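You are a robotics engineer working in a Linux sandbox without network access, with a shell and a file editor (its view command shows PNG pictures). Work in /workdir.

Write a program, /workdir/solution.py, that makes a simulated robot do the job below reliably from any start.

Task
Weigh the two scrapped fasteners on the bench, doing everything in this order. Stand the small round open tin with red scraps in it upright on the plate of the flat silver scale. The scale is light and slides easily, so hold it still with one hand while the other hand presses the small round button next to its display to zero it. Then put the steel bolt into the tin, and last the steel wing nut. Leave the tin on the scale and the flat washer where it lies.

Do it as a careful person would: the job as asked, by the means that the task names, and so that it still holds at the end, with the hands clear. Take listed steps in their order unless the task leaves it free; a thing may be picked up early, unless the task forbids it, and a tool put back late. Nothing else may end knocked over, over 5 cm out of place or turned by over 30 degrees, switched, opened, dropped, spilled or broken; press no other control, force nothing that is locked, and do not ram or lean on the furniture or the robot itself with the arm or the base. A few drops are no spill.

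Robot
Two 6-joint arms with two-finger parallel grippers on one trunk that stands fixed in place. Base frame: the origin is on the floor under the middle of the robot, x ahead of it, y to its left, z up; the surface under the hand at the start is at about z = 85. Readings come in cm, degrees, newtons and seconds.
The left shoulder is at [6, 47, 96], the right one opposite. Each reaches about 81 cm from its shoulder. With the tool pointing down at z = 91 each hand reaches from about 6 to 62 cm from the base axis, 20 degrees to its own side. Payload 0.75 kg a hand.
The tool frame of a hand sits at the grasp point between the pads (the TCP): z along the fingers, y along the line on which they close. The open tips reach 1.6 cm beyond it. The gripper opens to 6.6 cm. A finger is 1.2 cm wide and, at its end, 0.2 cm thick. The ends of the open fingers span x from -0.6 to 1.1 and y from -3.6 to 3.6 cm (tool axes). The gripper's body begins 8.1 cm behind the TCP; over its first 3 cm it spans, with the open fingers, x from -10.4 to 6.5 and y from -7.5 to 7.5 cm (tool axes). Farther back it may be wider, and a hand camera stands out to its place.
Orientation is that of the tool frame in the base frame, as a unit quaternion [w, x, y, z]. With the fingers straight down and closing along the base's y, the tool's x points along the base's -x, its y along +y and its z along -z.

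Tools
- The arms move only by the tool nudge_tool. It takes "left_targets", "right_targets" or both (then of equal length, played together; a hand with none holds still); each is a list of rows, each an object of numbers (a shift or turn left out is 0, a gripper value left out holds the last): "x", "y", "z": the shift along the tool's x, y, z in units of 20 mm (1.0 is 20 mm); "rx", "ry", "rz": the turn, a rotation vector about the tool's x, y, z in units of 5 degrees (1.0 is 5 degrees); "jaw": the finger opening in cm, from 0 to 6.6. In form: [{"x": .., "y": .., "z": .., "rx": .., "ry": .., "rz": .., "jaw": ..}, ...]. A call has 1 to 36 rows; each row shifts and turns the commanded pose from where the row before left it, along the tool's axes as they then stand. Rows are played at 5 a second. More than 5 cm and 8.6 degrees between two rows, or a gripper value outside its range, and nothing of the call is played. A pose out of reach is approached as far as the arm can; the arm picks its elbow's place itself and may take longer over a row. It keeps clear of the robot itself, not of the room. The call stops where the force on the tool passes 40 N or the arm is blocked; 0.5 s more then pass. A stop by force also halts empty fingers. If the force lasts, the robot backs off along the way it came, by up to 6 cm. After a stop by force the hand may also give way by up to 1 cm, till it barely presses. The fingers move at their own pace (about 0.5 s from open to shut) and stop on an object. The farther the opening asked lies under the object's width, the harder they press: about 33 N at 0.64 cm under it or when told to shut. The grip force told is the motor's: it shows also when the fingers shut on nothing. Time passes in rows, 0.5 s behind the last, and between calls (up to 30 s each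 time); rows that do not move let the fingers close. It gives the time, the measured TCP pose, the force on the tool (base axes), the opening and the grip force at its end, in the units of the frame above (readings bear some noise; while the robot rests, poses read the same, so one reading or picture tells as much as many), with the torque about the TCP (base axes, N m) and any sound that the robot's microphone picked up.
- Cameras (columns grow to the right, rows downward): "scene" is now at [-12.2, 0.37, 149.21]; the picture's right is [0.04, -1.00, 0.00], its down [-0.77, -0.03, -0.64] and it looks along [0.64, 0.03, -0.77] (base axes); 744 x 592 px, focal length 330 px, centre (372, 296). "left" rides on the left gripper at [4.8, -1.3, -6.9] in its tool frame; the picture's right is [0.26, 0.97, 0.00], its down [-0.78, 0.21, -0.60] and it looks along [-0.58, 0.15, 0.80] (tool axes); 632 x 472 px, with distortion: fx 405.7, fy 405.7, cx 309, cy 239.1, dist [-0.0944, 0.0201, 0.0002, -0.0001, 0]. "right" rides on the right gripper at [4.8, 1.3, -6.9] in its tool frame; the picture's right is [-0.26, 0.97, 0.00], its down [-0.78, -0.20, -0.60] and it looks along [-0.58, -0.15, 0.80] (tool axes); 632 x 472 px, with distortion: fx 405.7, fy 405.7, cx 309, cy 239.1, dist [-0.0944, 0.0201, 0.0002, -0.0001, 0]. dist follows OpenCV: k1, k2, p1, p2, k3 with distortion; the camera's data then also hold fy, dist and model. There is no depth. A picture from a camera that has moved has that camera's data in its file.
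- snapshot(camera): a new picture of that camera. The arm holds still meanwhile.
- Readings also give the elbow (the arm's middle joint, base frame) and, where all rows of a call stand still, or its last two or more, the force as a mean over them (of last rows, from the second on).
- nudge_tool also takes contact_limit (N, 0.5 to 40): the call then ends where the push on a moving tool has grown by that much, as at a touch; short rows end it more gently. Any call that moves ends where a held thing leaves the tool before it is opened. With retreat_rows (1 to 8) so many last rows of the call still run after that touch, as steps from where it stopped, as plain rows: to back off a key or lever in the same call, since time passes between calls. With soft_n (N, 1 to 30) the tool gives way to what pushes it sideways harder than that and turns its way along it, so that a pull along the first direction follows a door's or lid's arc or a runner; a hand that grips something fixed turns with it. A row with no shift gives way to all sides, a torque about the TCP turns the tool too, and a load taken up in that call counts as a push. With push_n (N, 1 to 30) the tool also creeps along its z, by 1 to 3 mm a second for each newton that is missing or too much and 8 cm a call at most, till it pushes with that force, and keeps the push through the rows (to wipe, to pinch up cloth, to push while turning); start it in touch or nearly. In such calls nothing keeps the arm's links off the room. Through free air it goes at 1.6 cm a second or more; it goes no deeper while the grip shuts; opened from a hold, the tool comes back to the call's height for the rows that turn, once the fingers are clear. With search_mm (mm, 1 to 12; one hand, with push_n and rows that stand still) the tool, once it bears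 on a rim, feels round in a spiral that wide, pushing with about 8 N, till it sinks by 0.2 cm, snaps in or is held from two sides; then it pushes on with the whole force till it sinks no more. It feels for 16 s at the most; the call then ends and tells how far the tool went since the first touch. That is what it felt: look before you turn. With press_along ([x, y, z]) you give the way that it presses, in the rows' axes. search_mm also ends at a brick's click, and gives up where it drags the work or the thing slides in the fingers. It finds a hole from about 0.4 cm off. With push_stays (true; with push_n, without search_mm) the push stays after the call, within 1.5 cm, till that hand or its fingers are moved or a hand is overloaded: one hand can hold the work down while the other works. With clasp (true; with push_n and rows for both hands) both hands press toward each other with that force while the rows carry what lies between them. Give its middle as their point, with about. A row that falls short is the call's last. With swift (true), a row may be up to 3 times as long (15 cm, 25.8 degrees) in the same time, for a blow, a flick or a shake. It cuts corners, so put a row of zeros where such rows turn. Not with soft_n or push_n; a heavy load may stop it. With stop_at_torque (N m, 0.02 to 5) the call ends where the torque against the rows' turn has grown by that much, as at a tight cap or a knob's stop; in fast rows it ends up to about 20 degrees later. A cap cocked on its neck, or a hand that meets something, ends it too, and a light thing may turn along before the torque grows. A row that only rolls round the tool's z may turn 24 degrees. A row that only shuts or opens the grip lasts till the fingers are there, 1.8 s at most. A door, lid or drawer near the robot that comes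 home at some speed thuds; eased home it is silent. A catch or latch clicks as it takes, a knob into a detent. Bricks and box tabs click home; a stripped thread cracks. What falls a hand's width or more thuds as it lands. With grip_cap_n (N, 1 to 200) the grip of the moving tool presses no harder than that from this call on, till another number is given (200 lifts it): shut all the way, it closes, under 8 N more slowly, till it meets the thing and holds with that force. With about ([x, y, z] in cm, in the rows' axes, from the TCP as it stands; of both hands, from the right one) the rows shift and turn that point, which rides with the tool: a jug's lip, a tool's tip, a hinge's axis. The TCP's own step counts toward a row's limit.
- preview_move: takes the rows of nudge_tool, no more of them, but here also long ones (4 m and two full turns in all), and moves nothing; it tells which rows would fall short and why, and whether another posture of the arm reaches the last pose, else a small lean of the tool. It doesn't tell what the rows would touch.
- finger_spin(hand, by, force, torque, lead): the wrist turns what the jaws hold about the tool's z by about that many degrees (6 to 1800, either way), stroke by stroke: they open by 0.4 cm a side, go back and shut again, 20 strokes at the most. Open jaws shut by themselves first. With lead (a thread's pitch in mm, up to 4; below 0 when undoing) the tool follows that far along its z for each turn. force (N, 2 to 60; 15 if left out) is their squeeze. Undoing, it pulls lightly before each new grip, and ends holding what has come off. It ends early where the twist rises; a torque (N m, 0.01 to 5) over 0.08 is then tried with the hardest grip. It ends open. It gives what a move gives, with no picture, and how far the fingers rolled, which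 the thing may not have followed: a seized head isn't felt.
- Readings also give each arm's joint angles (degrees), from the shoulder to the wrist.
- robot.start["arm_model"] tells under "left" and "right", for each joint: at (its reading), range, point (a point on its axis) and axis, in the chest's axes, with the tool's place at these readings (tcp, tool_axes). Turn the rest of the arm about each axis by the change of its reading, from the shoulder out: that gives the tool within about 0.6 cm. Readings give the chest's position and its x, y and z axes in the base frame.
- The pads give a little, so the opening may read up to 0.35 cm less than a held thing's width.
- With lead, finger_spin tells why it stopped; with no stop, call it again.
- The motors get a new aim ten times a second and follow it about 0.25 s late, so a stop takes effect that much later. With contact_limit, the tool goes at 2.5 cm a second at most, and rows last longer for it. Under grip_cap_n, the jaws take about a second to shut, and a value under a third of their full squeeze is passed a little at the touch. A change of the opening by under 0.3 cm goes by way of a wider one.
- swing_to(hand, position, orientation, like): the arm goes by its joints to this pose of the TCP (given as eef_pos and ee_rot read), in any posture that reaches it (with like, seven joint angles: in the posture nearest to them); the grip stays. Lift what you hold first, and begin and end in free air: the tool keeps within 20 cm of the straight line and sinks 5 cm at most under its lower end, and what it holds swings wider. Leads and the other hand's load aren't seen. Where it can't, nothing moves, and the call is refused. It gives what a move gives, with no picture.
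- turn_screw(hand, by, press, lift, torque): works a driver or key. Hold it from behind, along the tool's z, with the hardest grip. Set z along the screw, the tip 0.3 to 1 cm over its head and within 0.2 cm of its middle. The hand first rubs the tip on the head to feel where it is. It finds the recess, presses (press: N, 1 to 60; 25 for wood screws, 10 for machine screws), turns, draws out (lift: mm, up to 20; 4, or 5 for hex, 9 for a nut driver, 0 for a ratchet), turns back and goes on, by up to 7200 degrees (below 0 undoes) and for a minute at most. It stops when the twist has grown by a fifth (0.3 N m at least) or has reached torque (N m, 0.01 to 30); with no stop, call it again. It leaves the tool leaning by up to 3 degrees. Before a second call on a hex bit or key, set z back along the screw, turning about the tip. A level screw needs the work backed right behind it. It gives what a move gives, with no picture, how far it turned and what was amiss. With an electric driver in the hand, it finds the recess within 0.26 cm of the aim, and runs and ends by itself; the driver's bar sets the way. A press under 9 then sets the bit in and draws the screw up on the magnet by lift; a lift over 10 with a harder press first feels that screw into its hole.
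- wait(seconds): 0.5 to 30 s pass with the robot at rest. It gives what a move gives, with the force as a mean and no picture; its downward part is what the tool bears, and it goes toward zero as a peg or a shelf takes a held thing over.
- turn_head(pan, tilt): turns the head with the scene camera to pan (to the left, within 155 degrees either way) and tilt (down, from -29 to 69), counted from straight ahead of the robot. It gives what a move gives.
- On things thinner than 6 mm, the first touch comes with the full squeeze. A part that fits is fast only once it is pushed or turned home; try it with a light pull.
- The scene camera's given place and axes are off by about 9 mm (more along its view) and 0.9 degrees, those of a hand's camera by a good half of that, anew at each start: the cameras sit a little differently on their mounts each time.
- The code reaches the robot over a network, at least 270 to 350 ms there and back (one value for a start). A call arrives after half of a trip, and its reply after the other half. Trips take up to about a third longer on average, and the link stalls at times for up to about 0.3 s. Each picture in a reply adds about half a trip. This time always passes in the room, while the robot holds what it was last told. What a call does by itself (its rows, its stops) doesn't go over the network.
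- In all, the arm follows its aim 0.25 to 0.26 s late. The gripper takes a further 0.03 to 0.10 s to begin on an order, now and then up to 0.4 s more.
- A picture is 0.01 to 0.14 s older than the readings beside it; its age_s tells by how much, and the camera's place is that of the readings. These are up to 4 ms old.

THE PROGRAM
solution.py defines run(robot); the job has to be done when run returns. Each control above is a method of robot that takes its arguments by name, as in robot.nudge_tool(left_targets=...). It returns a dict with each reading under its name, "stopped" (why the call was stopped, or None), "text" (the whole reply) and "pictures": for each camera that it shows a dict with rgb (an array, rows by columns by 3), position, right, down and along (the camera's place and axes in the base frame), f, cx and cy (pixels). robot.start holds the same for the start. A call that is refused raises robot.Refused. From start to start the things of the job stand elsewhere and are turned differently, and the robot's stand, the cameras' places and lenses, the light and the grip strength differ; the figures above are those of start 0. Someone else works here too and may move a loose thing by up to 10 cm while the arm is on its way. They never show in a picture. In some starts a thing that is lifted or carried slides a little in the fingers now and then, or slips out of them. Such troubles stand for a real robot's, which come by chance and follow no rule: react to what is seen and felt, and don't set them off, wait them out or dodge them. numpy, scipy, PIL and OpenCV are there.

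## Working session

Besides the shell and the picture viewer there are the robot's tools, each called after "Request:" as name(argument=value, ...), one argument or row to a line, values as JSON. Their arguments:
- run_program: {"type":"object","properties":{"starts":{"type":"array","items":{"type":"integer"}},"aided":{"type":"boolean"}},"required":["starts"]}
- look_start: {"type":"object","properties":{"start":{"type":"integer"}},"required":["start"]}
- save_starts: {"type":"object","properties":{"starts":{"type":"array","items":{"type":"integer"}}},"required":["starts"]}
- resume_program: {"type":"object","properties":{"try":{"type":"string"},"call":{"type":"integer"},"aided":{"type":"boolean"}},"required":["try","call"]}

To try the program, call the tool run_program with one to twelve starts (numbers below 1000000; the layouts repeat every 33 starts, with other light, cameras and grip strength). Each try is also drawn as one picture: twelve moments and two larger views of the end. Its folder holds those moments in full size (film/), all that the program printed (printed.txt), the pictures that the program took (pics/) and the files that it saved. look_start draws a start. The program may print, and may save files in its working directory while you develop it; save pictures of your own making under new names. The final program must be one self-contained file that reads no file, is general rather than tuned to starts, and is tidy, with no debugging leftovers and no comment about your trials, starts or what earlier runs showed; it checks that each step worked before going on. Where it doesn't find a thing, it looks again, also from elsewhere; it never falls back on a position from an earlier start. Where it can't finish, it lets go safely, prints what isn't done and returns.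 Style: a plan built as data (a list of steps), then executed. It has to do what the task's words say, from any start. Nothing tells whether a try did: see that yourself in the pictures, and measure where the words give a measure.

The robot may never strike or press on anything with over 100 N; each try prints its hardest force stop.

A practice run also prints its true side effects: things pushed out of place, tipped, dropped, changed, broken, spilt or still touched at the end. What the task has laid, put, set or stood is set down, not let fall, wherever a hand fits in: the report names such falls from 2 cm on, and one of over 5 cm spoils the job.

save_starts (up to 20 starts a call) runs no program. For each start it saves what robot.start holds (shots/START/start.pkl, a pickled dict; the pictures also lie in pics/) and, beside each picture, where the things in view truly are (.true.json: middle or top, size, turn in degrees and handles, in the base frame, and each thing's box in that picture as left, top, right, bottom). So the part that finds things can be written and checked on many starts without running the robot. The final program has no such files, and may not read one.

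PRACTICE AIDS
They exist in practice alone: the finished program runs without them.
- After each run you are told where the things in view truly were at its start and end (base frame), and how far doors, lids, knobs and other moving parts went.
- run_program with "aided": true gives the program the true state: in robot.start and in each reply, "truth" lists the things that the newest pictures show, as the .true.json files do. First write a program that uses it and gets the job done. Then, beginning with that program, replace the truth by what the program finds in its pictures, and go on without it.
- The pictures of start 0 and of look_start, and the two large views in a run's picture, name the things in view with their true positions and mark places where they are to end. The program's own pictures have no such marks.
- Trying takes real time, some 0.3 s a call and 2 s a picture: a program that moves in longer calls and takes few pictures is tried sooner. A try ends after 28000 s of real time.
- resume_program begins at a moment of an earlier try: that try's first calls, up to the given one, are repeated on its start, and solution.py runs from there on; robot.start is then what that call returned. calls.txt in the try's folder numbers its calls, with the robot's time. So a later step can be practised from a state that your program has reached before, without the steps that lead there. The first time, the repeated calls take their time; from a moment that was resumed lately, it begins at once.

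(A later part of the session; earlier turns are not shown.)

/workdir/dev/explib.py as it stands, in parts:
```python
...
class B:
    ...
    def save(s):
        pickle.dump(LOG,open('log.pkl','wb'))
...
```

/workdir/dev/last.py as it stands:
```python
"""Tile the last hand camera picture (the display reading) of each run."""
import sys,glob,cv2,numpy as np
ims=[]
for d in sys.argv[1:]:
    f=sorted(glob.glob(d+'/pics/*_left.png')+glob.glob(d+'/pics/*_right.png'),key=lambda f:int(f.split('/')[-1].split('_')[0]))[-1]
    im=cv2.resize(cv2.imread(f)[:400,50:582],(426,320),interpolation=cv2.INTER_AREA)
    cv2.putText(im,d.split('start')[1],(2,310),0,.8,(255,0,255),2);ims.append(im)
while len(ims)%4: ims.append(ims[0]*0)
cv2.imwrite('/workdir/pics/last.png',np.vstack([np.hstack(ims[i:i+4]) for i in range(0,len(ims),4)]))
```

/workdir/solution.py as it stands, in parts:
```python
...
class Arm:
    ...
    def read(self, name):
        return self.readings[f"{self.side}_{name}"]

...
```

View /workdir/pics/last.png

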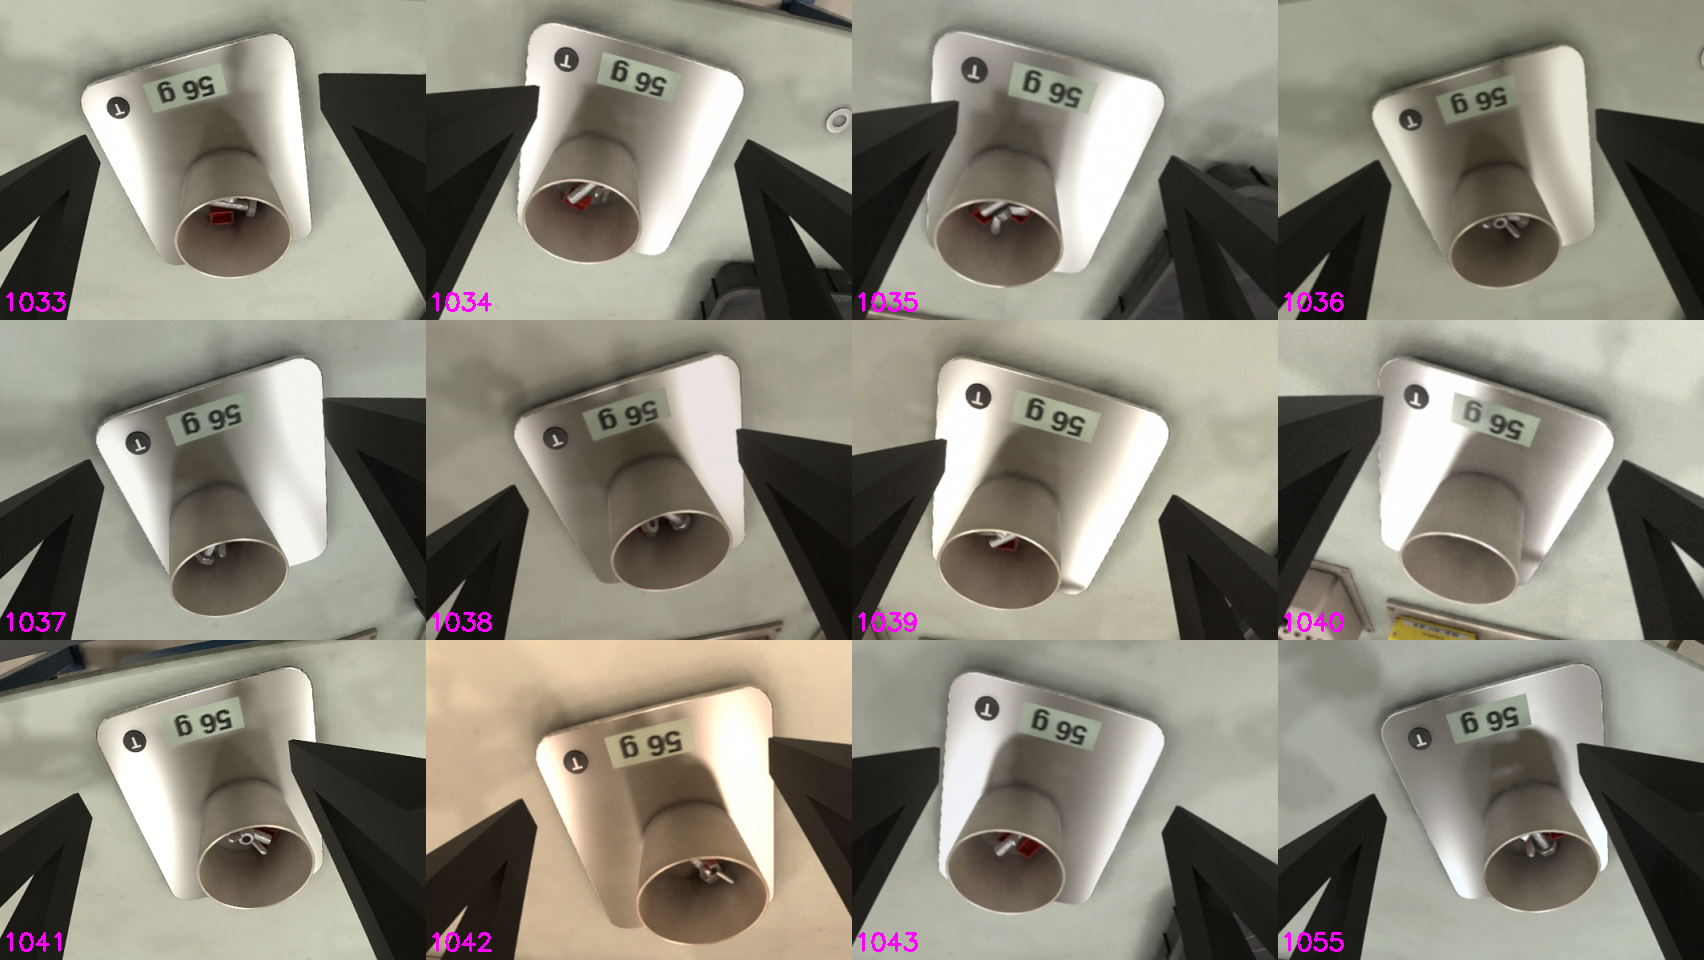

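```bash
cd /workdir && python - <<'E'
import cv2,numpy as np
d='runs/048_start1042/pics/'
ims=[]
for f in ['005_scene','036_scene','018_left','046_right','051_right']:
    im=cv2.imread(d+f+'.png')
    if 'scene' in f: im=cv2.resize(im[190:400,220:500],(632,472),interpolation=cv2.INTER_CUBIC)
    im=cv2.resize(im,(379,283),interpolation=cv2.INTER_AREA)
    cv2.putText(im,f,(2,275),0,.7,(255,0,255),2);ims.append(im)
cv2.imwrite('pics/f1042.png',np.hstack(ims))
E
ls -d runs/02[1-5]_*; python dev/shuttle.py runs/02[1-5]_* 2>&1 | cut -c1-130 | head -70
```

```text
runs/021_start193
runs/021_start233
runs/022_start193
runs/022_start230
runs/022_start233
runs/023_start193
runs/023_start230
runs/023_start233
runs/024_start193
runs/024_start230
runs/024_start233
runs/025_start193
runs/025_start230
runs/025_start233
runs/021_start193
  carries 1 held s 18
runs/021_start233
  carries 1 held s 18
runs/022_start193
  k182 cap 7.0 +2s drel -0.0 tilt 2 gap 0.29 F 8 moved 0.0 [2, 2, 2]
  carries 8 held s 181
runs/022_start230
  k20 cap 7.0 +2s drel -3.9 tilt 1 gap 0.22 F 7 moved 1.1 [1, 1]
  k21 cap 7.0 +4s drel -0.9 tilt 0 gap 0.00 F 0 moved 0.1 [0, 0]
  k198 cap 7.0 +6s drel -2.8 tilt 5 gap 0.30 F 5 moved 0.8 [5, 5, 5]
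  k234 cap 7.0 +7s drel -1.9 tilt 5 gap 0.26 F 6 moved 0.0 [5, 5]
  carries 8 held s 139
runs/022_start233
  k176 cap 7.0 +2s drel 0.0 tilt 0 gap 0.27 F 9 moved 0.1 [0, 0, 0]
  k206 cap 7.0 +3s drel -0.8 tilt 3 gap 0.46 F 2 moved 0.9 [3, 19, 8]
  k207 cap 7.0 +6s drel -0.6 tilt 1 gap 0.27 F 8 moved 0.6 [1, 1, 1]
  carries 8 held s 156
runs/023_start193
  k230 cap 200.0 +2s drel -0.5 tilt 4 gap 0.23 F 33 moved 0.7 [4, 4, 92]
  carries 8 held s 149
runs/023_start230
  k110 cap 200.0 +6s drel -1.3 tilt 5 gap 0.37 F 30 moved 0.1 [22, 22]
  k111 cap 200.0 +7s drel -0.2 tilt 3 gap 0.30 F 30 moved 1.7 [93, 3]
  k229 cap 200.0 +6s drel -1.7 tilt 8 gap 0.22 F 30 moved 0.4 [8, 95, 8]
  carries 8 held s 145
runs/023_start233
  carries 8 held s 150
runs/024_start193
  k112 cap 7.0 +4s drel -3.1 tilt 1 gap 0.21 F 28 moved 1.5 [1, 1, 1]
  k114 cap 7.0 +9s drel -2.2 tilt 0 gap 0.00 F 0 moved 0.5 [0, 0, 0]
  k170 cap 7.0 +30s drel 0.0 tilt 3 gap 0.34 F 8 moved 0.1 [3, 3, 3]
  carries 8 held s 258
runs/024_start230
  carries 8 held s 285
runs/024_start233
  k109 cap 7.0 +2s drel -0.9 tilt 1 gap 0.30 F 6 moved 0.9 [1, 5, 34]
  k170 cap 7.0 +2s drel 0.0 tilt 2 gap 0.27 F 9 moved 0.0 [2, 2, 2]
  carries 8 held s 276
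runs/025_start193
  k67 cap 10.0 +2s drel -0.9 tilt 1 gap 0.21 F 11 moved 1.0 [1, 1, 1]
  k161 cap 10.0 +2s drel -0.0 tilt 2 gap 0.26 F 11 moved 0.0 [2, 2, 2]
  k352 cap 10.0 +2s drel -0.1 tilt 3 gap 0.26 F 11 moved 0.1 [3, 3, 3]
  k355 cap 10.0 +7s drel -0.8 tilt 3 gap 0.26 F 11 moved 0.0 [3, 3, 3]
  k399 cap 10.0 +2s drel -0.0 tilt 2 gap 0.26 F 11 moved 0.1 [2, 2, 2]
  k470 cap 10.0 +2s drel -0.0 tilt 2 gap 0.26 F 11 moved 0.1 [2, 2, 2]
  k473 cap 10.0 +8s drel -1.3 tilt 0 gap 0.26 F 12 moved 0.1 [0, 0, 0]
  carries 20 held s 333
runs/025_start230
  k179 cap 10.0 +2s drel -0.0 tilt 2 gap 0.26 F 11 moved 0.1 [2, 2, 2]
  k294 cap 10.0 +6s drel -5.3 tilt 0 gap 0.00 F 24 moved 2.7 [90, 0, 0]
  carries 20 held s 333
runs/025_start233
  k316 cap 10.0 +2s drel -1.3 tilt 1 gap 0.27 F 11 moved 0.8 [1, 1, 1]
  carries 20 held s 341
```

View /workdir/pics/f1042.png

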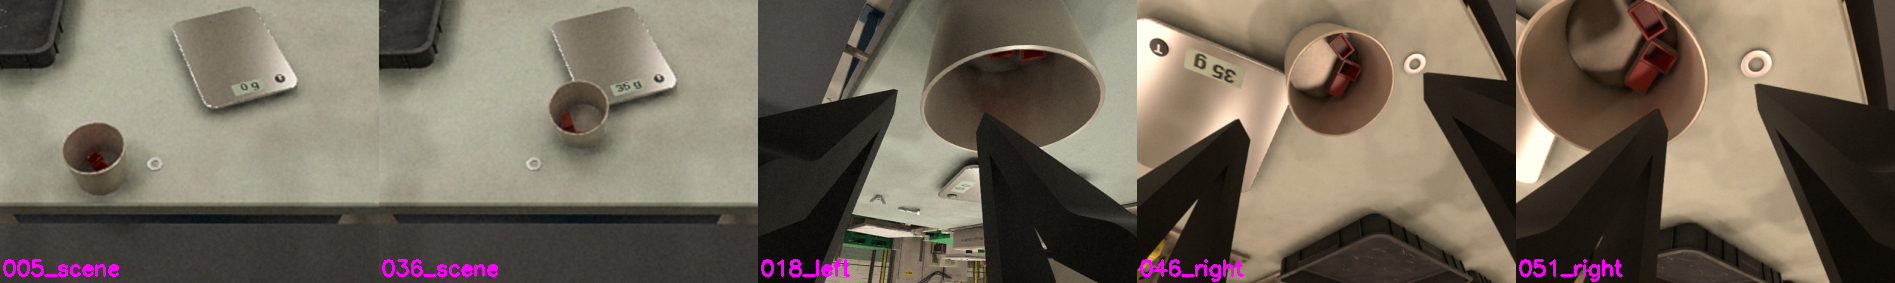

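Request:
run_program(
  starts=[1044,1045,1046,1047,1048,1049,1050,1051,1052,1053,1054],
)

```text
start 1044: the program ran to its end; ended at 336 s after 187 calls; force stops 0; side effects: none; picture: runs/049_start1044/film.png
truly, at the start (base frame, cm): scrap tin middle [35.7, 26.1, 88.5], turned 112.0 degrees; check scale pan top [36.2, 8.7, 86.8], turned -94.0 degrees; check scale middle [34.4, 8.8, 85.9], turned -94.0 degrees; check scale tare button middle [25.4, 3.9, 86.9], slid to -0.0 (shut 0.0, open 0.2); bolt middle [33.3, -17.5, 85.9], turned -71.0 degrees; wing nut middle [51.8, -18.4, 86.0], turned -103.0 degrees; used post cap middle [33.6, 25.9, 86.0], turned 112.0 degrees; used post cap middle [35.7, 26.1, 86.0], turned 112.0 degrees; washer middle [27.0, 25.2, 85.1], turned -90.0 degrees; used post cap middle [37.8, 26.3, 86.0], turned 112.0 degrees; right bench drawer middle [37.9, 5.0, 71.9], slid to 0.0 (shut 0.0, open 38.0)
truly, at the end (base frame, cm): scrap tin middle [35.3, 6.6, 90.3], turned 108.0 degrees; check scale middle [34.4, 8.8, 85.9], turned -94.0 degrees; check scale tare button middle [25.4, 3.9, 86.9], slid to -0.0 (shut 0.0, open 0.2); bolt middle [34.6, 7.0, 88.9], turned -56.0 degrees; washer middle [27.0, 25.2, 85.1], turned -90.0 degrees; dark tray middle [61.5, 48.0, 87.5], turned -88.0 degrees
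truly, parts that move: check scale tare button slides from 0 (shut) to 2 (open) mm: -0 at the start, -0 to 2 on the way, -0 at the end; right bench drawer slides from 0 (shut) to 380 (open) mm: 0 at the start, 0 to 0 on the way, 0 at the end; lane dial turns from -135 (shut) to 135 (open) degrees: -135 at the start, -135 to -135 on the way, -135 at the end; direction dial turns from -40 (shut) to 40 (open) degrees: 40 at the start, 40 to 40 on the way, 40 at the end; START key slides from 0 (shut) to 5 (open) mm: -0 at the start, -0 to -0 on the way, -0 at the end; clamp dial turns from -40 (shut) to 40 (open) degrees: -40 at the start, -40 to -40 on the way, -40 at the end; STOP key slides from 0 (shut) to 5 (open) mm: -0 at the start, -0 to -0 on the way, -0 at the end; power switch of the date coder turns from 8 (shut) to -8 (open) degrees: 8 at the start, 8 to 8 on the way, 8 at the end
Done: stand the tin on the scale
Done: hold the scale and zero it
Done: put the bolt into the tin
Done: put the wing nut into the tin
Done: leave the tin on the scale with the hands clear

start 1045: the program ran to its end; ended at 403 s after 225 calls; force stops 0; side effects: none; picture: runs/049_start1045/film.png
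truly, at the start (base frame, cm): scrap tin middle [35.9, 45.8, 88.5], turned 152.0 degrees; check scale pan top [39.4, 16.4, 86.8], turned -65.0 degrees; check scale middle [37.8, 15.6, 85.9], turned -65.0 degrees; check scale tare button middle [32.4, 6.9, 86.9], slid to -0.0 (shut 0.0, open 0.2); bolt middle [22.3, -15.2, 85.9], turned -150.0 degrees; wing nut middle [35.7, -12.0, 86.0], turned 63.0 degrees; used post cap middle [34.4, 44.3, 86.0], turned 152.0 degrees; washer middle [27.0, 34.3, 85.1], turned -90.0 degrees; used post cap middle [35.9, 45.8, 86.0], turned 152.0 degrees; used post cap middle [37.4, 47.3, 86.0], turned 152.0 degrees; dark tray middle [61.5, 53.0, 87.5], turned -88.0 degrees
truly, at the end (base frame, cm): scrap tin middle [38.3, 15.7, 90.3], turned 148.0 degrees; check scale pan top [39.4, 16.4, 86.8], turned -65.0 degrees; check scale middle [37.8, 15.6, 85.9], turned -65.0 degrees; check scale tare button middle [32.4, 6.9, 86.9], slid to -0.0 (shut 0.0, open 0.2); bolt middle [38.3, 15.5, 88.8], turned -34.0 degrees; wing nut middle [38.1, 17.6, 88.5], turned 80.0 degrees; washer middle [27.0, 34.3, 85.1], turned -90.0 degrees; used post cap middle [39.9, 17.1, 87.8], turned 149.0 degrees; dark tray middle [61.5, 53.0, 87.5], turned -88.0 degrees
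truly, parts that move: check scale tare button slides from 0 (shut) to 2 (open) mm: -0 at the start, -0 to 2 on the way, -0 at the end; right bench drawer slides from 0 (shut) to 380 (open) mm: 0 at the start, 0 to 0 on the way, 0 at the end; lane dial turns from -135 (shut) to 135 (open) degrees: -135 at the start, -135 to -135 on the way, -135 at the end
Done: stand the tin on the scale
Done: hold the scale and zero it
Done: put the bolt into the tin
Done: put the wing nut into the tin
Done: leave the tin on the scale with the hands clear

start 1046: the program ran to its end; ended at 412 s after 232 calls; force stops 0; side effects: none; picture: runs/049_start1046/film.png
truly, at the start (base frame, cm): scrap tin middle [35.7, 35.5, 88.5], turned 156.0 degrees; check scale pan top [38.3, 17.9, 86.8], turned -78.0 degrees; check scale middle [36.5, 17.5, 85.9], turned -78.0 degrees; check scale tare button middle [29.3, 10.3, 86.9], slid to -0.0 (shut 0.0, open 0.2); bolt middle [29.6, -11.4, 85.9], turned -58.0 degrees; wing nut middle [46.3, 3.5, 86.0], turned -5.0 degrees; used post cap middle [37.1, 37.1, 86.0], turned 156.0 degrees; used post cap middle [35.7, 35.5, 86.0], turned 156.0 degrees; used post cap middle [34.3, 33.9, 86.0], turned 156.0 degrees; washer middle [27.0, 32.7, 85.1], turned -90.0 degrees; dark tray middle [61.5, 53.0, 87.5], turned -88.0 degrees
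truly, at the end (base frame, cm): scrap tin middle [37.4, 16.5, 90.3], turned 158.0 degrees; check scale middle [36.5, 17.5, 85.9], turned -78.0 degrees; check scale tare button middle [29.3, 10.3, 86.9], slid to -0.0 (shut 0.0, open 0.2); bolt middle [36.5, 16.6, 89.0], turned -47.0 degrees; wing nut middle [38.9, 16.9, 88.6], turned -74.0 degrees; washer middle [27.0, 32.7, 85.1], turned -90.0 degrees; used post cap middle [38.9, 18.2, 87.8], turned 156.0 degrees; used post cap middle [37.7, 16.4, 87.8], turned 159.0 degrees; dark tray middle [61.5, 53.0, 87.5], turned -88.0 degrees
truly, parts that move: check scale tare button slides from 0 (shut) to 2 (open) mm: -0 at the start, -0 to 2 on the way, -0 at the end; right bench drawer slides from 0 (shut) to 380 (open) mm: 0 at the start, 0 to 0 on the way, 0 at the end; power switch of the date coder turns from 8 (shut) to -8 (open) degrees: 8 at the start, 8 to 8 on the way, 8 at the end; lane dial turns from -135 (shut) to 135 (open) degrees: -135 at the start, -135 to -135 on the way, -135 at the end
Done: stand the tin on the scale
Done: hold the scale and zero it
Trying to put the bolt into the tin: the bolt isn't in the left hand
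Done: put the bolt into the tin
Done: put the wing nut into the tin
Done: leave the tin on the scale with the hands clear

start 1047: the program ran to its end; ended at 317 s after 164 calls; force stops 0; side effects: none; picture: runs/049_start1047/film.png
truly, at the start (base frame, cm): scrap tin middle [30.9, 51.1, 88.5], turned 118.0 degrees; check scale pan top [44.8, 15.6, 86.8], turned -90.0 degrees; check scale middle [43.0, 15.6, 85.9], turned -90.0 degrees; check scale tare button middle [34.4, 10.1, 86.9], slid to -0.0 (shut 0.0, open 0.2); bolt middle [30.0, -0.5, 85.9], turned -112.0 degrees; wing nut middle [40.0, -1.9, 86.0], turned 38.0 degrees; used post cap middle [32.9, 51.5, 86.0], turned 118.0 degrees; used post cap middle [30.9, 51.1, 86.0], turned 118.0 degrees; washer middle [27.0, 34.6, 85.1], turned -90.0 degrees; dark tray middle [61.5, 48.0, 87.5], turned -88.0 degrees
truly, at the end (base frame, cm): scrap tin middle [43.9, 13.6, 90.3], turned 109.0 degrees; check scale middle [43.0, 15.6, 85.9], turned -90.0 degrees; check scale tare button middle [34.4, 10.1, 86.9], slid to -0.0 (shut 0.0, open 0.2); bolt middle [43.7, 14.1, 89.0], turned -51.0 degrees; wing nut middle [44.1, 13.5, 90.3], turned 139.0 degrees; washer middle [27.0, 34.6, 85.1], turned -90.0 degrees; dark tray middle [61.5, 48.0, 87.5], turned -88.0 degrees
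truly, parts that move: check scale tare button slides from 0 (shut) to 2 (open) mm: -0 at the start, -0 to 2 on the way, -0 at the end; right bench drawer slides from 0 (shut) to 380 (open) mm: 0 at the start, 0 to 0 on the way, 0 at the end; power switch of the date coder turns from 8 (shut) to -8 (open) degrees: 8 at the start, 8 to 8 on the way, 8 at the end
Done: stand the tin on the scale
Done: hold the scale and zero it
Done: put the bolt into the tin
Done: put the wing nut into the tin
Done: leave the tin on the scale with the hands clear

start 1048: the program ran to its end; ended at 434 s after 238 calls; force stops 0; side effects: none; picture: runs/049_start1048/film.png
truly, at the start (base frame, cm): scrap tin middle [32.2, 34.4, 88.5], turned -147.0 degrees; check scale pan top [56.4, 8.6, 86.8], turned -67.0 degrees; check scale middle [54.7, 7.9, 85.9], turned -67.0 degrees; check scale tare button middle [49.0, -0.5, 86.9], slid to -0.0 (shut 0.0, open 0.2); bolt middle [27.7, -9.4, 85.9], turned 116.0 degrees; wing nut middle [42.8, -10.3, 86.0], turned 179.0 degrees; used post cap middle [32.8, 32.4, 86.0], turned -147.0 degrees; used post cap middle [32.2, 34.4, 86.0], turned -147.0 degrees; washer middle [27.0, 21.8, 85.1], turned -90.0 degrees; used post cap middle [31.6, 36.4, 86.0], turned -147.0 degrees; right bench drawer middle [37.9, 10.0, 71.9], slid to 0.0 (shut 0.0, open 38.0)
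truly, at the end (base frame, cm): scrap tin middle [55.2, 8.1, 90.3], turned -175.0 degrees; check scale middle [54.7, 7.9, 85.9], turned -67.0 degrees; check scale tare button middle [49.0, -0.6, 86.9], slid to -0.0 (shut 0.0, open 0.2); wing nut middle [56.9, 8.0, 88.1], turned -178.0 degrees; washer middle [27.0, 21.8, 85.1], turned -90.0 degrees; dark tray middle [61.5, 53.0, 87.5], turned -88.0 degrees
truly, parts that move: check scale tare button slides from 0 (shut) to 2 (open) mm: -0 at the start, -0 to 2 on the way, -0 at the end; right bench drawer slides from 0 (shut) to 380 (open) mm: 0 at the start, 0 to 0 on the way, 0 at the end; power switch of the date coder turns from 8 (shut) to -8 (open) degrees: 8 at the start, 8 to 8 on the way, 8 at the end; lane dial turns from -135 (shut) to 135 (open) degrees: -135 at the start, -135 to -135 on the way, -135 at the end; lever of the date coder turns from 90 (shut) to 0 (open) degrees: 90 at the start, 90 to 90 on the way, 90 at the end; direction dial turns from -40 (shut) to 40 (open) degrees: 40 at the start, 40 to 40 on the way, 40 at the end; clamp dial turns from -40 (shut) to 40 (open) degrees: -40 at the start, -40 to -40 on the way, -40 at the end
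Done: stand the tin on the scale
Done: hold the scale and zero it
Trying to put the bolt into the tin: the bolt isn't in the left hand
Done: put the bolt into the tin
Done: put the wing nut into the tin
Done: leave the tin on the scale with the hands clear

start 1049: the program ran to its end; ended at 314 s after 178 calls; force stops 0; side effects: none; picture: runs/049_start1049/film.png
truly, at the start (base frame, cm): scrap tin middle [33.5, 23.1, 88.5], turned 119.0 degrees; check scale pan top [49.0, 2.6, 86.8], turned -79.0 degrees; check scale middle [47.2, 2.3, 85.9], turned -79.0 degrees; check scale tare button middle [39.8, -4.7, 86.9], slid to -0.0 (shut 0.0, open 0.2); bolt middle [34.6, -31.6, 85.9], turned 132.0 degrees; wing nut middle [43.8, -11.5, 86.0], turned -51.0 degrees; washer middle [27.0, 13.9, 85.1], turned -90.0 degrees; used post cap middle [31.5, 22.6, 86.0], turned 119.0 degrees; used post cap middle [33.5, 23.1, 86.0], turned 119.0 degrees; used post cap middle [35.5, 23.6, 86.0], turned 119.0 degrees; right bench drawer middle [37.9, -5.0, 71.9], slid to 0.0 (shut 0.0, open 38.0)
truly, at the end (base frame, cm): scrap tin middle [47.6, 1.7, 90.3], turned 74.0 degrees; check scale middle [47.2, 2.3, 85.9], turned -79.0 degrees; check scale tare button middle [39.8, -4.7, 86.9], slid to -0.0 (shut 0.0, open 0.2); sample battery middle [55.3, 71.4, 89.6], turned -88.0 degrees; washer middle [27.0, 13.9, 85.1], turned -90.0 degrees
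truly, parts that move: check scale tare button slides from 0 (shut) to 2 (open) mm: -0 at the start, -0 to 2 on the way, -0 at the end; right bench drawer slides from 0 (shut) to 380 (open) mm: 0 at the start, 0 to 0 on the way, 0 at the end; power switch of the date coder turns from 8 (shut) to -8 (open) degrees: 8 at the start, 8 to 8 on the way, 8 at the end; lane dial turns from -135 (shut) to 135 (open) degrees: -135 at the start, -135 to -135 on the way, -135 at the end
Done: stand the tin on the scale
Done: hold the scale and zero it
Trying to put the bolt into the tin: the bolt isn't where it was seen
Done: put the bolt into the tin
Done: put the wing nut into the tin
Done: leave the tin on the scale with the hands clear

start 1050: the program ran to its end; ended at 332 s after 181 calls; force stops 0; side effects: none; picture: runs/049_start1050/film.png
truly, at the start (base frame, cm): scrap tin middle [30.9, 18.8, 88.5], turned -62.0 degrees; check scale pan top [49.8, -7.6, 86.8], turned -76.0 degrees; check scale middle [48.1, -8.0, 85.9], turned -76.0 degrees; check scale tare button middle [41.1, -15.4, 86.9], slid to -0.0 (shut 0.0, open 0.2); bolt middle [23.6, -20.8, 85.9], turned 9.0 degrees; wing nut middle [56.7, -29.5, 86.0], turned -135.0 degrees; washer middle [27.0, 7.7, 85.1], turned -90.0 degrees; used post cap middle [28.9, 18.4, 86.0], turned -62.0 degrees; used post cap middle [30.9, 18.8, 86.0], turned -62.0 degrees; used post cap middle [33.0, 19.2, 86.0], turned -62.0 degrees; right bench drawer middle [37.9, 0.0, 71.9], slid to 0.0 (shut 0.0, open 38.0)
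truly, at the end (base frame, cm): scrap tin middle [48.8, -5.4, 90.3], turned -73.0 degrees; check scale middle [48.1, -8.0, 85.9], turned -76.0 degrees; check scale tare button middle [41.1, -15.4, 86.9], slid to -0.0 (shut 0.0, open 0.2); wing nut middle [51.1, -6.1, 88.3], turned -107.0 degrees; dark tray middle [61.5, 43.0, 87.5], turned -89.0 degrees; sample battery middle [55.3, 76.4, 89.6], turned -88.0 degrees
truly, parts that move: check scale tare button slides from 0 (shut) to 2 (open) mm: -0 at the start, -0 to 2 on the way, -0 at the end; right bench drawer slides from 0 (shut) to 380 (open) mm: 0 at the start, 0 to 0 on the way, 0 at the end; lane dial turns from -135 (shut) to 135 (open) degrees: -135 at the start, -135 to -135 on the way, -135 at the end; power switch of the date coder turns from 8 (shut) to -8 (open) degrees: 8 at the start, 8 to 8 on the way, 8 at the end; direction dial turns from -40 (shut) to 40 (open) degrees: 40 at the start, 40 to 40 on the way, 40 at the end; START key slides from 0 (shut) to 5 (open) mm: -0 at the start, -0 to -0 on the way, -0 at the end; STOP key slides from 0 (shut) to 5 (open) mm: -0 at the start, -0 to -0 on the way, -0 at the end; clamp dial turns from -40 (shut) to 40 (open) degrees: -40 at the start, -40 to -40 on the way, -40 at the end
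Trying to stand the tin on the scale: the left arm was stopped: stopped in row 4 (left hand): the held thing left the tool; the commanded pose is now the measured one
Done: stand the tin on the scale
Done: hold the scale and zero it
Done: put the bolt into the tin
Done: put the wing nut into the tin
Done: leave the tin on the scale with the hands clear

start 1051: the program ran to its end; ended at 322 s after 177 calls; force stops 0; side effects: none; picture: runs/049_start1051/film.png
truly, at the start (base frame, cm): scrap tin middle [30.1, 34.9, 88.5], turned -34.0 degrees; check scale pan top [45.1, 3.5, 86.8], turned -109.0 degrees; check scale middle [43.4, 4.1, 85.9], turned -109.0 degrees; check scale tare button middle [33.5, 1.8, 86.9], slid to -0.0 (shut 0.0, open 0.2); bolt middle [37.1, -27.3, 85.9], turned 60.0 degrees; wing nut middle [57.5, -16.8, 86.0], turned 109.0 degrees; washer middle [32.0, 23.9, 85.1], turned -90.0 degrees; used post cap middle [30.1, 34.9, 86.0], turned -34.0 degrees; used post cap middle [31.7, 36.2, 86.0], turned -34.0 degrees; right bench drawer middle [42.9, 0.0, 71.9], slid to 0.0 (shut 0.0, open 38.0)
truly, at the end (base frame, cm): scrap tin middle [43.7, 2.4, 90.3], turned -51.0 degrees; check scale middle [43.4, 4.1, 85.9], turned -109.0 degrees; check scale tare button middle [33.5, 1.7, 86.9], slid to -0.0 (shut 0.0, open 0.2); bolt middle [44.3, 2.8, 89.0], turned 110.0 degrees; wing nut middle [45.1, 3.8, 89.6], turned 56.0 degrees; washer middle [32.0, 23.9, 85.1], turned -90.0 degrees
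truly, parts that move: check scale tare button slides from 0 (shut) to 2 (open) mm: -0 at the start, -0 to 2 on the way, -0 at the end; right bench drawer slides from 0 (shut) to 380 (open) mm: 0 at the start, 0 to 0 on the way, 0 at the end; lane dial turns from -135 (shut) to 135 (open) degrees: -135 at the start, -135 to -135 on the way, -135 at the end; direction dial turns from -40 (shut) to 40 (open) degrees: 40 at the start, 40 to 40 on the way, 40 at the end; power switch of the date coder turns from 8 (shut) to -8 (open) degrees: 8 at the start, 8 to 8 on the way, 8 at the end; START key slides from 0 (shut) to 5 (open) mm: -0 at the start, -0 to -0 on the way, -0 at the end; clamp dial turns from -40 (shut) to 40 (open) degrees: -40 at the start, -40 to -40 on the way, -40 at the end; main switch of the conveyor turns from -40 (shut) to 40 (open) degrees: -40 at the start, -40 to -40 on the way, -40 at the end
Done: stand the tin on the scale
Done: hold the scale and zero it
Trying to put the bolt into the tin: the bolt isn't where it was seen
Done: put the bolt into the tin
Done: put the wing nut into the tin
Done: leave the tin on the scale with the hands clear

start 1052: the program ran to its end; ended at 306 s after 173 calls; force stops 0; side effects: none; picture: runs/049_start1052/film.png
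truly, at the start (base frame, cm): scrap tin middle [28.6, 24.2, 88.5], turned -81.0 degrees; check scale pan top [47.8, 1.0, 86.8], turned -73.0 degrees; check scale middle [46.1, 0.5, 85.9], turned -73.0 degrees; check scale tare button middle [39.4, -7.2, 86.9], slid to -0.0 (shut 0.0, open 0.2); bolt middle [34.6, -28.1, 85.9], turned 158.0 degrees; wing nut middle [54.8, -24.0, 86.0], turned -88.0 degrees; washer middle [27.0, 16.8, 85.1], turned -90.0 degrees; used post cap middle [28.6, 24.2, 86.0], turned -81.0 degrees; used post cap middle [30.7, 23.9, 86.0], turned -81.0 degrees; used post cap middle [26.5, 24.5, 86.0], turned -81.0 degrees; right bench drawer middle [37.9, -5.0, 71.9], slid to 0.0 (shut 0.0, open 38.0)
truly, at the end (base frame, cm): scrap tin middle [46.5, 0.9, 90.3], turned -142.0 degrees; check scale middle [46.1, 0.5, 85.9], turned -73.0 degrees; check scale tare button middle [39.5, -7.3, 86.9], slid to -0.0 (shut 0.0, open 0.2); bolt middle [48.0, 2.7, 90.0], turned 80.0 degrees; washer middle [27.0, 16.8, 85.1], turned -90.0 degrees; sample battery middle [55.3, 71.4, 89.6], turned -88.0 degrees; dark tray middle [61.5, 38.0, 87.5], turned -89.0 degrees
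truly, parts that move: check scale tare button slides from 0 (shut) to 2 (open) mm: -0 at the start, -0 to 2 on the way, -0 at the end; right bench drawer slides from 0 (shut) to 380 (open) mm: 0 at the start, 0 to 0 on the way, 0 at the end; power switch of the date coder turns from 8 (shut) to -8 (open) degrees: 8 at the start, 8 to 8 on the way, 8 at the end; lane dial turns from -135 (shut) to 135 (open) degrees: -135 at the start, -135 to -135 on the way, -135 at the end; direction dial turns from -40 (shut) to 40 (open) degrees: 40 at the start, 40 to 40 on the way, 40 at the end; START key slides from 0 (shut) to 5 (open) mm: -0 at the start, -0 to -0 on the way, -0 at the end; clamp dial turns from -40 (shut) to 40 (open) degrees: -40 at the start, -40 to -40 on the way, -40 at the end; main switch of the conveyor turns from -40 (shut) to 40 (open) degrees: -40 at the start, -40 to -40 on the way, -40 at the end
Done: stand the tin on the scale
Done: hold the scale and zero it
Trying to put the bolt into the tin: the bolt isn't in the right hand
Done: put the bolt into the tin
Done: put the wing nut into the tin
Done: leave the tin on the scale with the hands clear

start 1053: the program ran to its end; ended at 429 s after 247 calls; force stops 1, the hardest at 40 N; side effects: none; picture: runs/049_start1053/film.png
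truly, at the start (base frame, cm): scrap tin middle [42.5, 47.8, 88.5], turned 177.0 degrees; check scale pan top [47.4, 15.0, 86.8], turned -78.0 degrees; check scale middle [45.6, 14.6, 85.9], turned -78.0 degrees; check scale tare button middle [38.4, 7.4, 86.9], slid to -0.0 (shut 0.0, open 0.2); bolt middle [45.9, -20.3, 85.9], turned -25.0 degrees; wing nut middle [53.5, -14.0, 86.0], turned 115.0 degrees; washer middle [32.0, 31.9, 85.1], turned -90.0 degrees; used post cap middle [42.5, 47.8, 86.0], turned 177.0 degrees; used post cap middle [43.2, 49.8, 86.0], turned 177.0 degrees; dark tray middle [66.5, 48.0, 87.5], turned -89.0 degrees; right bench drawer middle [42.9, 5.0, 71.9], slid to 0.0 (shut 0.0, open 38.0)
truly, at the end (base frame, cm): scrap tin middle [46.0, 14.4, 90.3], turned 179.0 degrees; check scale pan top [47.4, 15.0, 86.8], turned -78.0 degrees; check scale middle [45.6, 14.6, 85.9], turned -78.0 degrees; check scale tare button middle [38.4, 7.4, 86.9], slid to -0.0 (shut 0.0, open 0.2); bolt middle [46.5, 15.6, 88.1], turned -34.0 degrees; wing nut middle [44.8, 14.8, 88.3], turned -126.0 degrees; washer middle [32.0, 31.9, 85.1], turned -90.0 degrees
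truly, parts that move: check scale tare button slides from 0 (shut) to 2 (open) mm: -0 at the start, -0 to 2 on the way, -0 at the end; right bench drawer slides from 0 (shut) to 380 (open) mm: 0 at the start, 0 to 0 on the way, 0 at the end; lane dial turns from -135 (shut) to 135 (open) degrees: -135 at the start, -135 to -135 on the way, -135 at the end; direction dial turns from -40 (shut) to 40 (open) degrees: 40 at the start, 40 to 40 on the way, 40 at the end; START key slides from 0 (shut) to 5 (open) mm: -0 at the start, -0 to -0 on the way, -0 at the end; power switch of the date coder turns from 8 (shut) to -8 (open) degrees: 8 at the start, 8 to 8 on the way, 8 at the end; clamp dial turns from -40 (shut) to 40 (open) degrees: -40 at the start, -40 to -40 on the way, -40 at the end
Done: stand the tin on the scale
Done: hold the scale and zero it
Done: put the bolt into the tin
Done: put the wing nut into the tin
Done: leave the tin on the scale with the hands clear

start 1054: the program ran to its end; ended at 409 s after 218 calls; force stops 10, the hardest at 40 N; side effects: none; picture: runs/049_start1054/film.png
truly, at the start (base frame, cm): scrap tin middle [32.4, 23.7, 88.5], turned 122.0 degrees; check scale pan top [50.8, -6.0, 86.8], turned -76.0 degrees; check scale middle [49.1, -6.4, 85.9], turned -76.0 degrees; check scale tare button middle [42.1, -13.9, 86.9], slid to -0.0 (shut 0.0, open 0.2); bolt middle [28.4, -41.4, 85.9], turned 34.0 degrees; wing nut middle [49.2, -36.3, 86.0], turned -115.0 degrees; washer middle [27.0, 5.1, 85.1], turned -90.0 degrees; used post cap middle [30.4, 23.2, 86.0], turned 122.0 degrees; used post cap middle [32.4, 23.7, 86.0], turned 122.0 degrees; used post cap middle [34.4, 24.2, 86.0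], turned 122.0 degrees; right bench drawer middle [37.9, 5.0, 71.9], slid to 0.0 (shut 0.0, open 38.0)
truly, at the end (base frame, cm): scrap tin middle [49.1, -3.9, 90.3], turned 134.0 degrees; check scale middle [49.1, -6.4, 85.9], turned -76.0 degrees; check scale tare button middle [42.2, -13.9, 86.9], slid to -0.0 (shut 0.0, open 0.2); bolt middle [49.2, -3.3, 88.7], turned -40.0 degrees; wing nut middle [48.6, -4.4, 89.3], turned -129.0 degrees; dark tray middle [61.5, 48.0, 87.5], turned -88.0 degrees
truly, parts that move: check scale tare button slides from 0 (shut) to 2 (open) mm: -0 at the start, -0 to 2 on the way, -0 at the end; right bench drawer slides from 0 (shut) to 380 (open) mm: 0 at the start, 0 to 0 on the way, 0 at the end; lane dial turns from -135 (shut) to 135 (open) degrees: -135 at the start, -135 to -135 on the way, -135 at the end; power switch of the date coder turns from 8 (shut) to -8 (open) degrees: 8 at the start, 8 to 8 on the way, 8 at the end; direction dial turns from -40 (shut) to 40 (open) degrees: 40 at the start, 40 to 40 on the way, 40 at the end; clamp dial turns from -40 (shut) to 40 (open) degrees: -40 at the start, -40 to -40 on the way, -40 at the end; START key slides from 0 (shut) to 5 (open) mm: -0 at the start, -0 to -0 on the way, -0 at the end; STOP key slides from 0 (shut) to 5 (open) mm: -0 at the start, -0 to -0 on the way, -0 at the end
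Done: stand the tin on the scale
Done: hold the scale and zero it
Trying to put the bolt into the tin: the right arm was stopped: stopped in row 4 (right hand): the force on the tool passed its limit at 40 N (the readings are from after the stop); the commanded pose is now the measured one
Done: put the bolt into the tin
Trying to put the wing nut into the tin: the right arm was stopped: stopped in row 2 (right hand): the force on the tool passed its limit at 40 N (the readings are from after the stop); the commanded pose is now the measured one
Done: put the wing nut into the tin
Done: leave the tin on the scale with the hands clear
```

```bash
cd /workdir; md5sum solution.py dev/solution_v048.py runs/049_start1054/solution.py; python dev/last.py runs/049_*; awk 'length>120' solution.py | wc -l; grep -n -i "open(\|pickle\|truth\|debug\|start [0-9]\|trial" solution.py | head; python - <<'E'
import ast,re
s=open('/workdir/solution.py').read();t=ast.parse(s)
names=set()
for n in ast.walk(t):
    if isinstance(n,(ast.FunctionDef,ast.ClassDef)): names.add(n.name)
    if isinstance(n,ast.Name) and isinstance(n.ctx,ast.Store): names.add(n.id)
print('unused:',[n for n in sorted(names) if len(re.findall(r'\b'+n+r'\b',s))<2])
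E
```

```text
9e22962699d099c33064de476423277a  solution.py
9e22962699d099c33064de476423277a  dev/solution_v048.py
9e22962699d099c33064de476423277a  runs/049_start1054/solution.py
0
unused: []
```

View /workdir/pics/last.png

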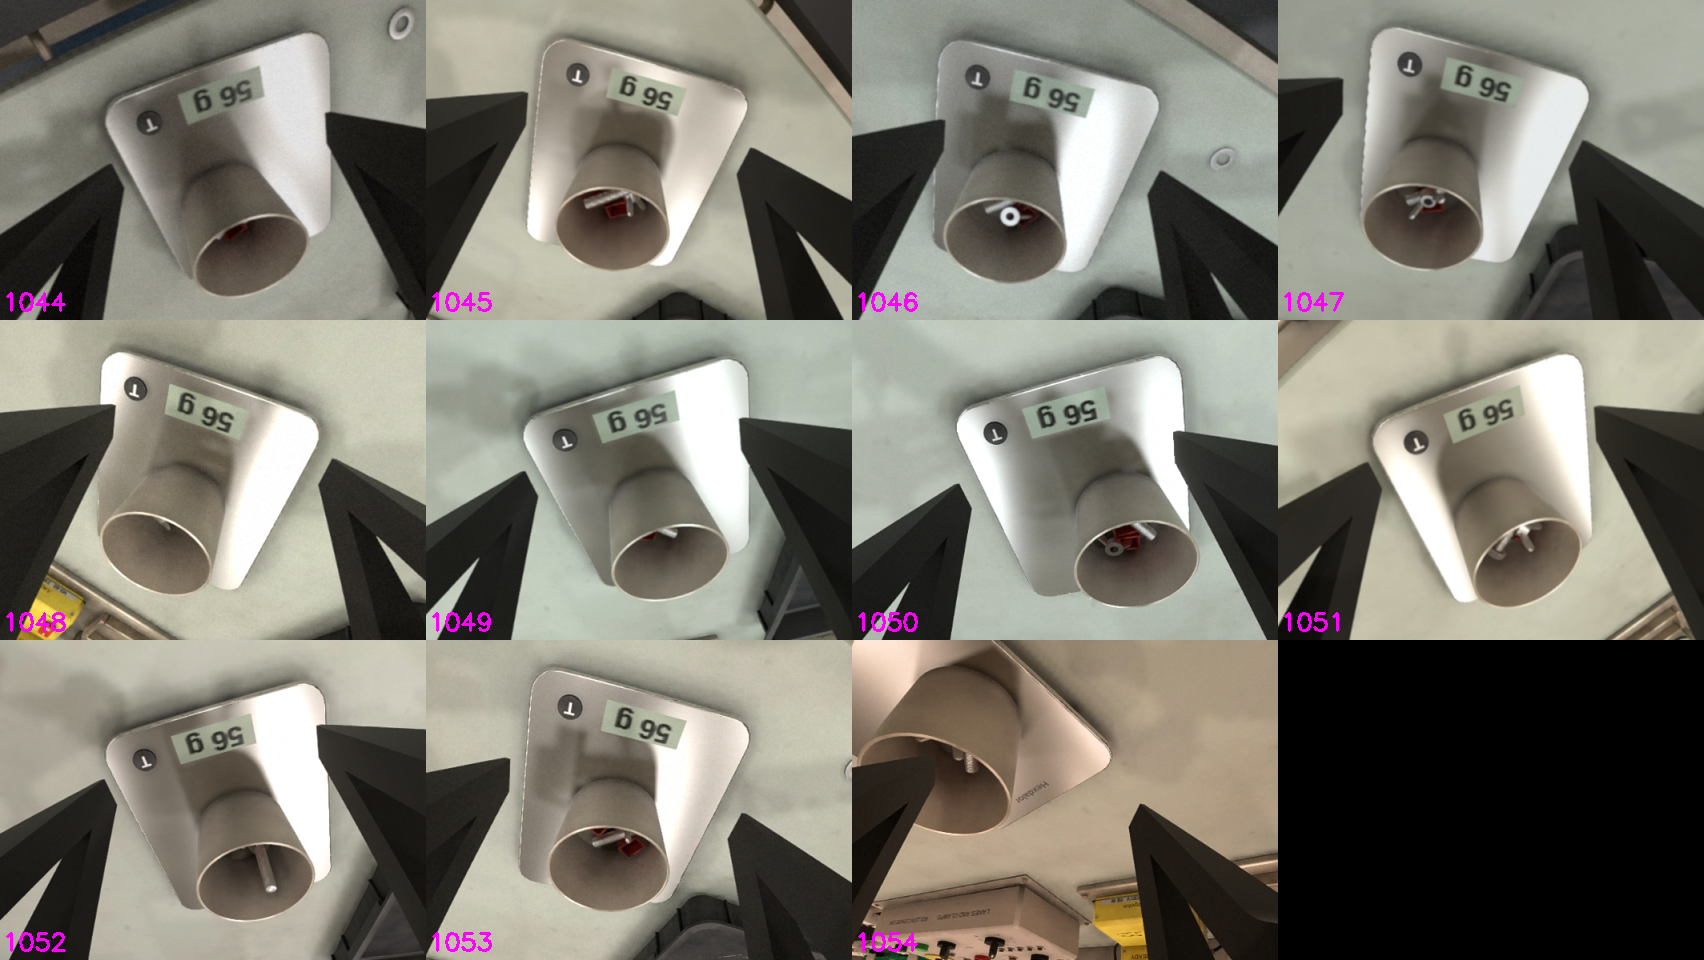

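View /workdir/runs/049_start1054/film.png

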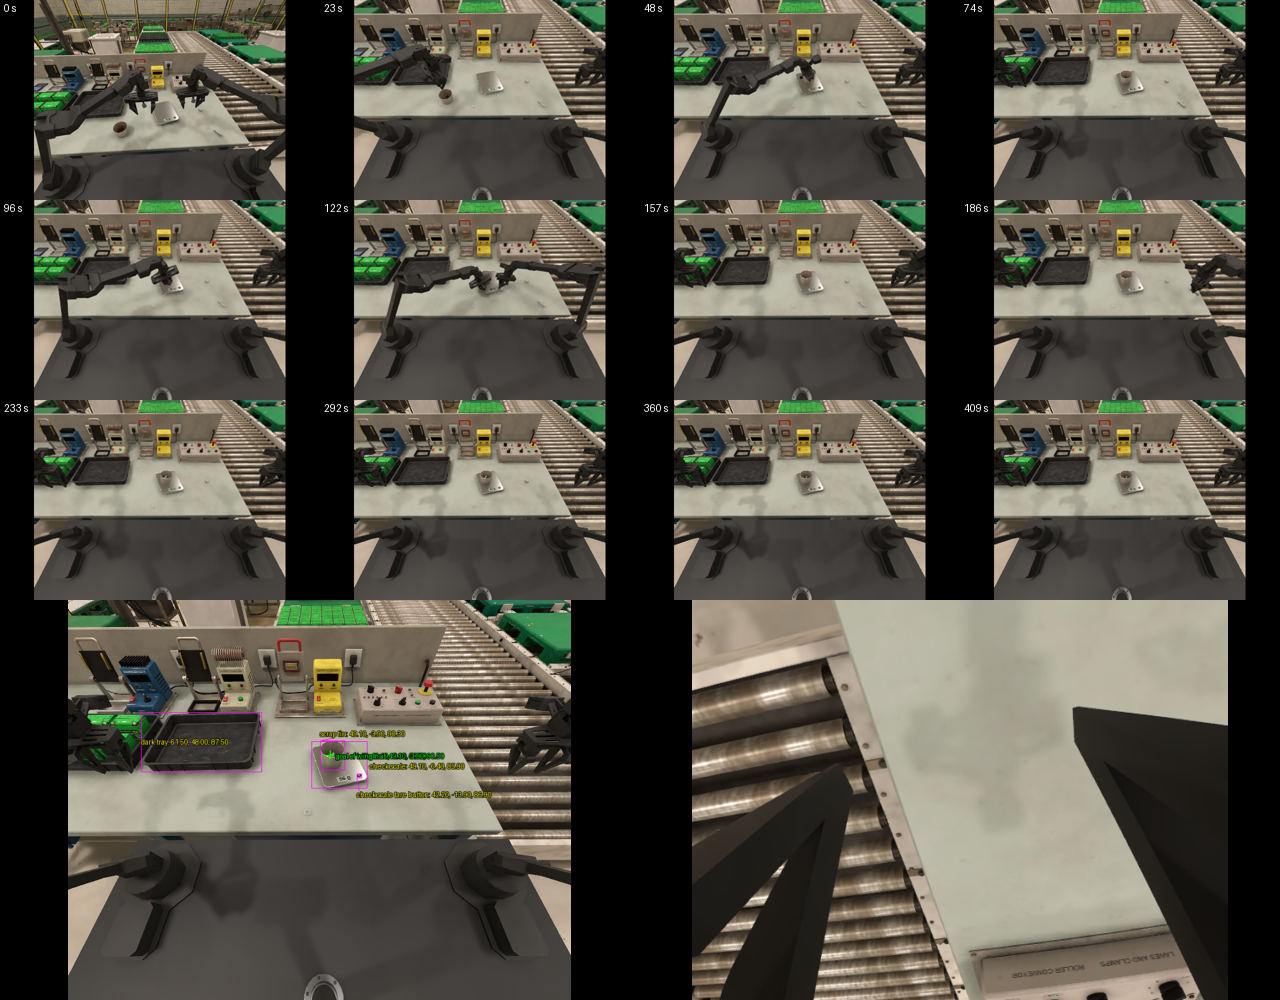

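```bash
cd /workdir && md5sum solution.py dev/solution_v048.py && python3 -m py_compile solution.py && echo compiled && ls runs/049_start1054 runs/049_start1054/pics | tail -40 && tail -30 runs/049_start1054/printed.txt
```

```text
9e22962699d099c33064de476423277a  solution.py
9e22962699d099c33064de476423277a  dev/solution_v048.py
compiled
150_scene.json
150_scene.png
153_right.json
153_right.png
160_left.json
160_left.png
164_right.json
164_right.png
167_right.json
167_right.png
171_right.json
171_right.png
174_right.json
174_right.png
181_left.json
181_left.png
184_scene.json
184_scene.png
187_right.json
187_right.png
194_right.json
194_right.png
208_right.json
208_right.png
228_scene.json
228_scene.png
231_left.json
231_left.png
235_right.json
235_right.png
238_right.json
238_right.png
242_right.json
242_right.png
244_right.json
244_right.png
251_left.json
251_left.png
254_scene.json
254_scene.png
Done: stand the tin on the scale
Done: hold the scale and zero it
Trying to put the bolt into the tin: the right arm was stopped: stopped in row 4 (right hand): the force on the tool passed its limit at 40 N (the readings are from after the stop); the commanded pose is now the measured one
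Done: put the bolt into the tin
Trying to put the wing nut into the tin: the right arm was stopped: stopped in row 2 (right hand): the force on the tool passed its limit at 40 N (the readings are from after the stop); the commanded pose is now the measured one
Done: put the wing nut into the tin
Done: leave the tin on the scale with the hands clear
```

```bash
cd /workdir && python3 -c "
from PIL import Image, ImageDraw
names=['238_right','242_right','244_right','251_left','235_right','254_scene']
W,H=632,472
im=Image.new('RGB',(W*3,H*2))
for i,n in enumerate(names):
    p=Image.open(f'runs/049_start1054/pics/{n}.png').convert('RGB').resize((W,H))
    ImageDraw.Draw(p).text((5,5),n,fill=(255,255,0))
    im.paste(p,((i%3)*W,(i//3)*H))
im.save('/tmp/check1054.png')
"
```

```text
(no output)
```

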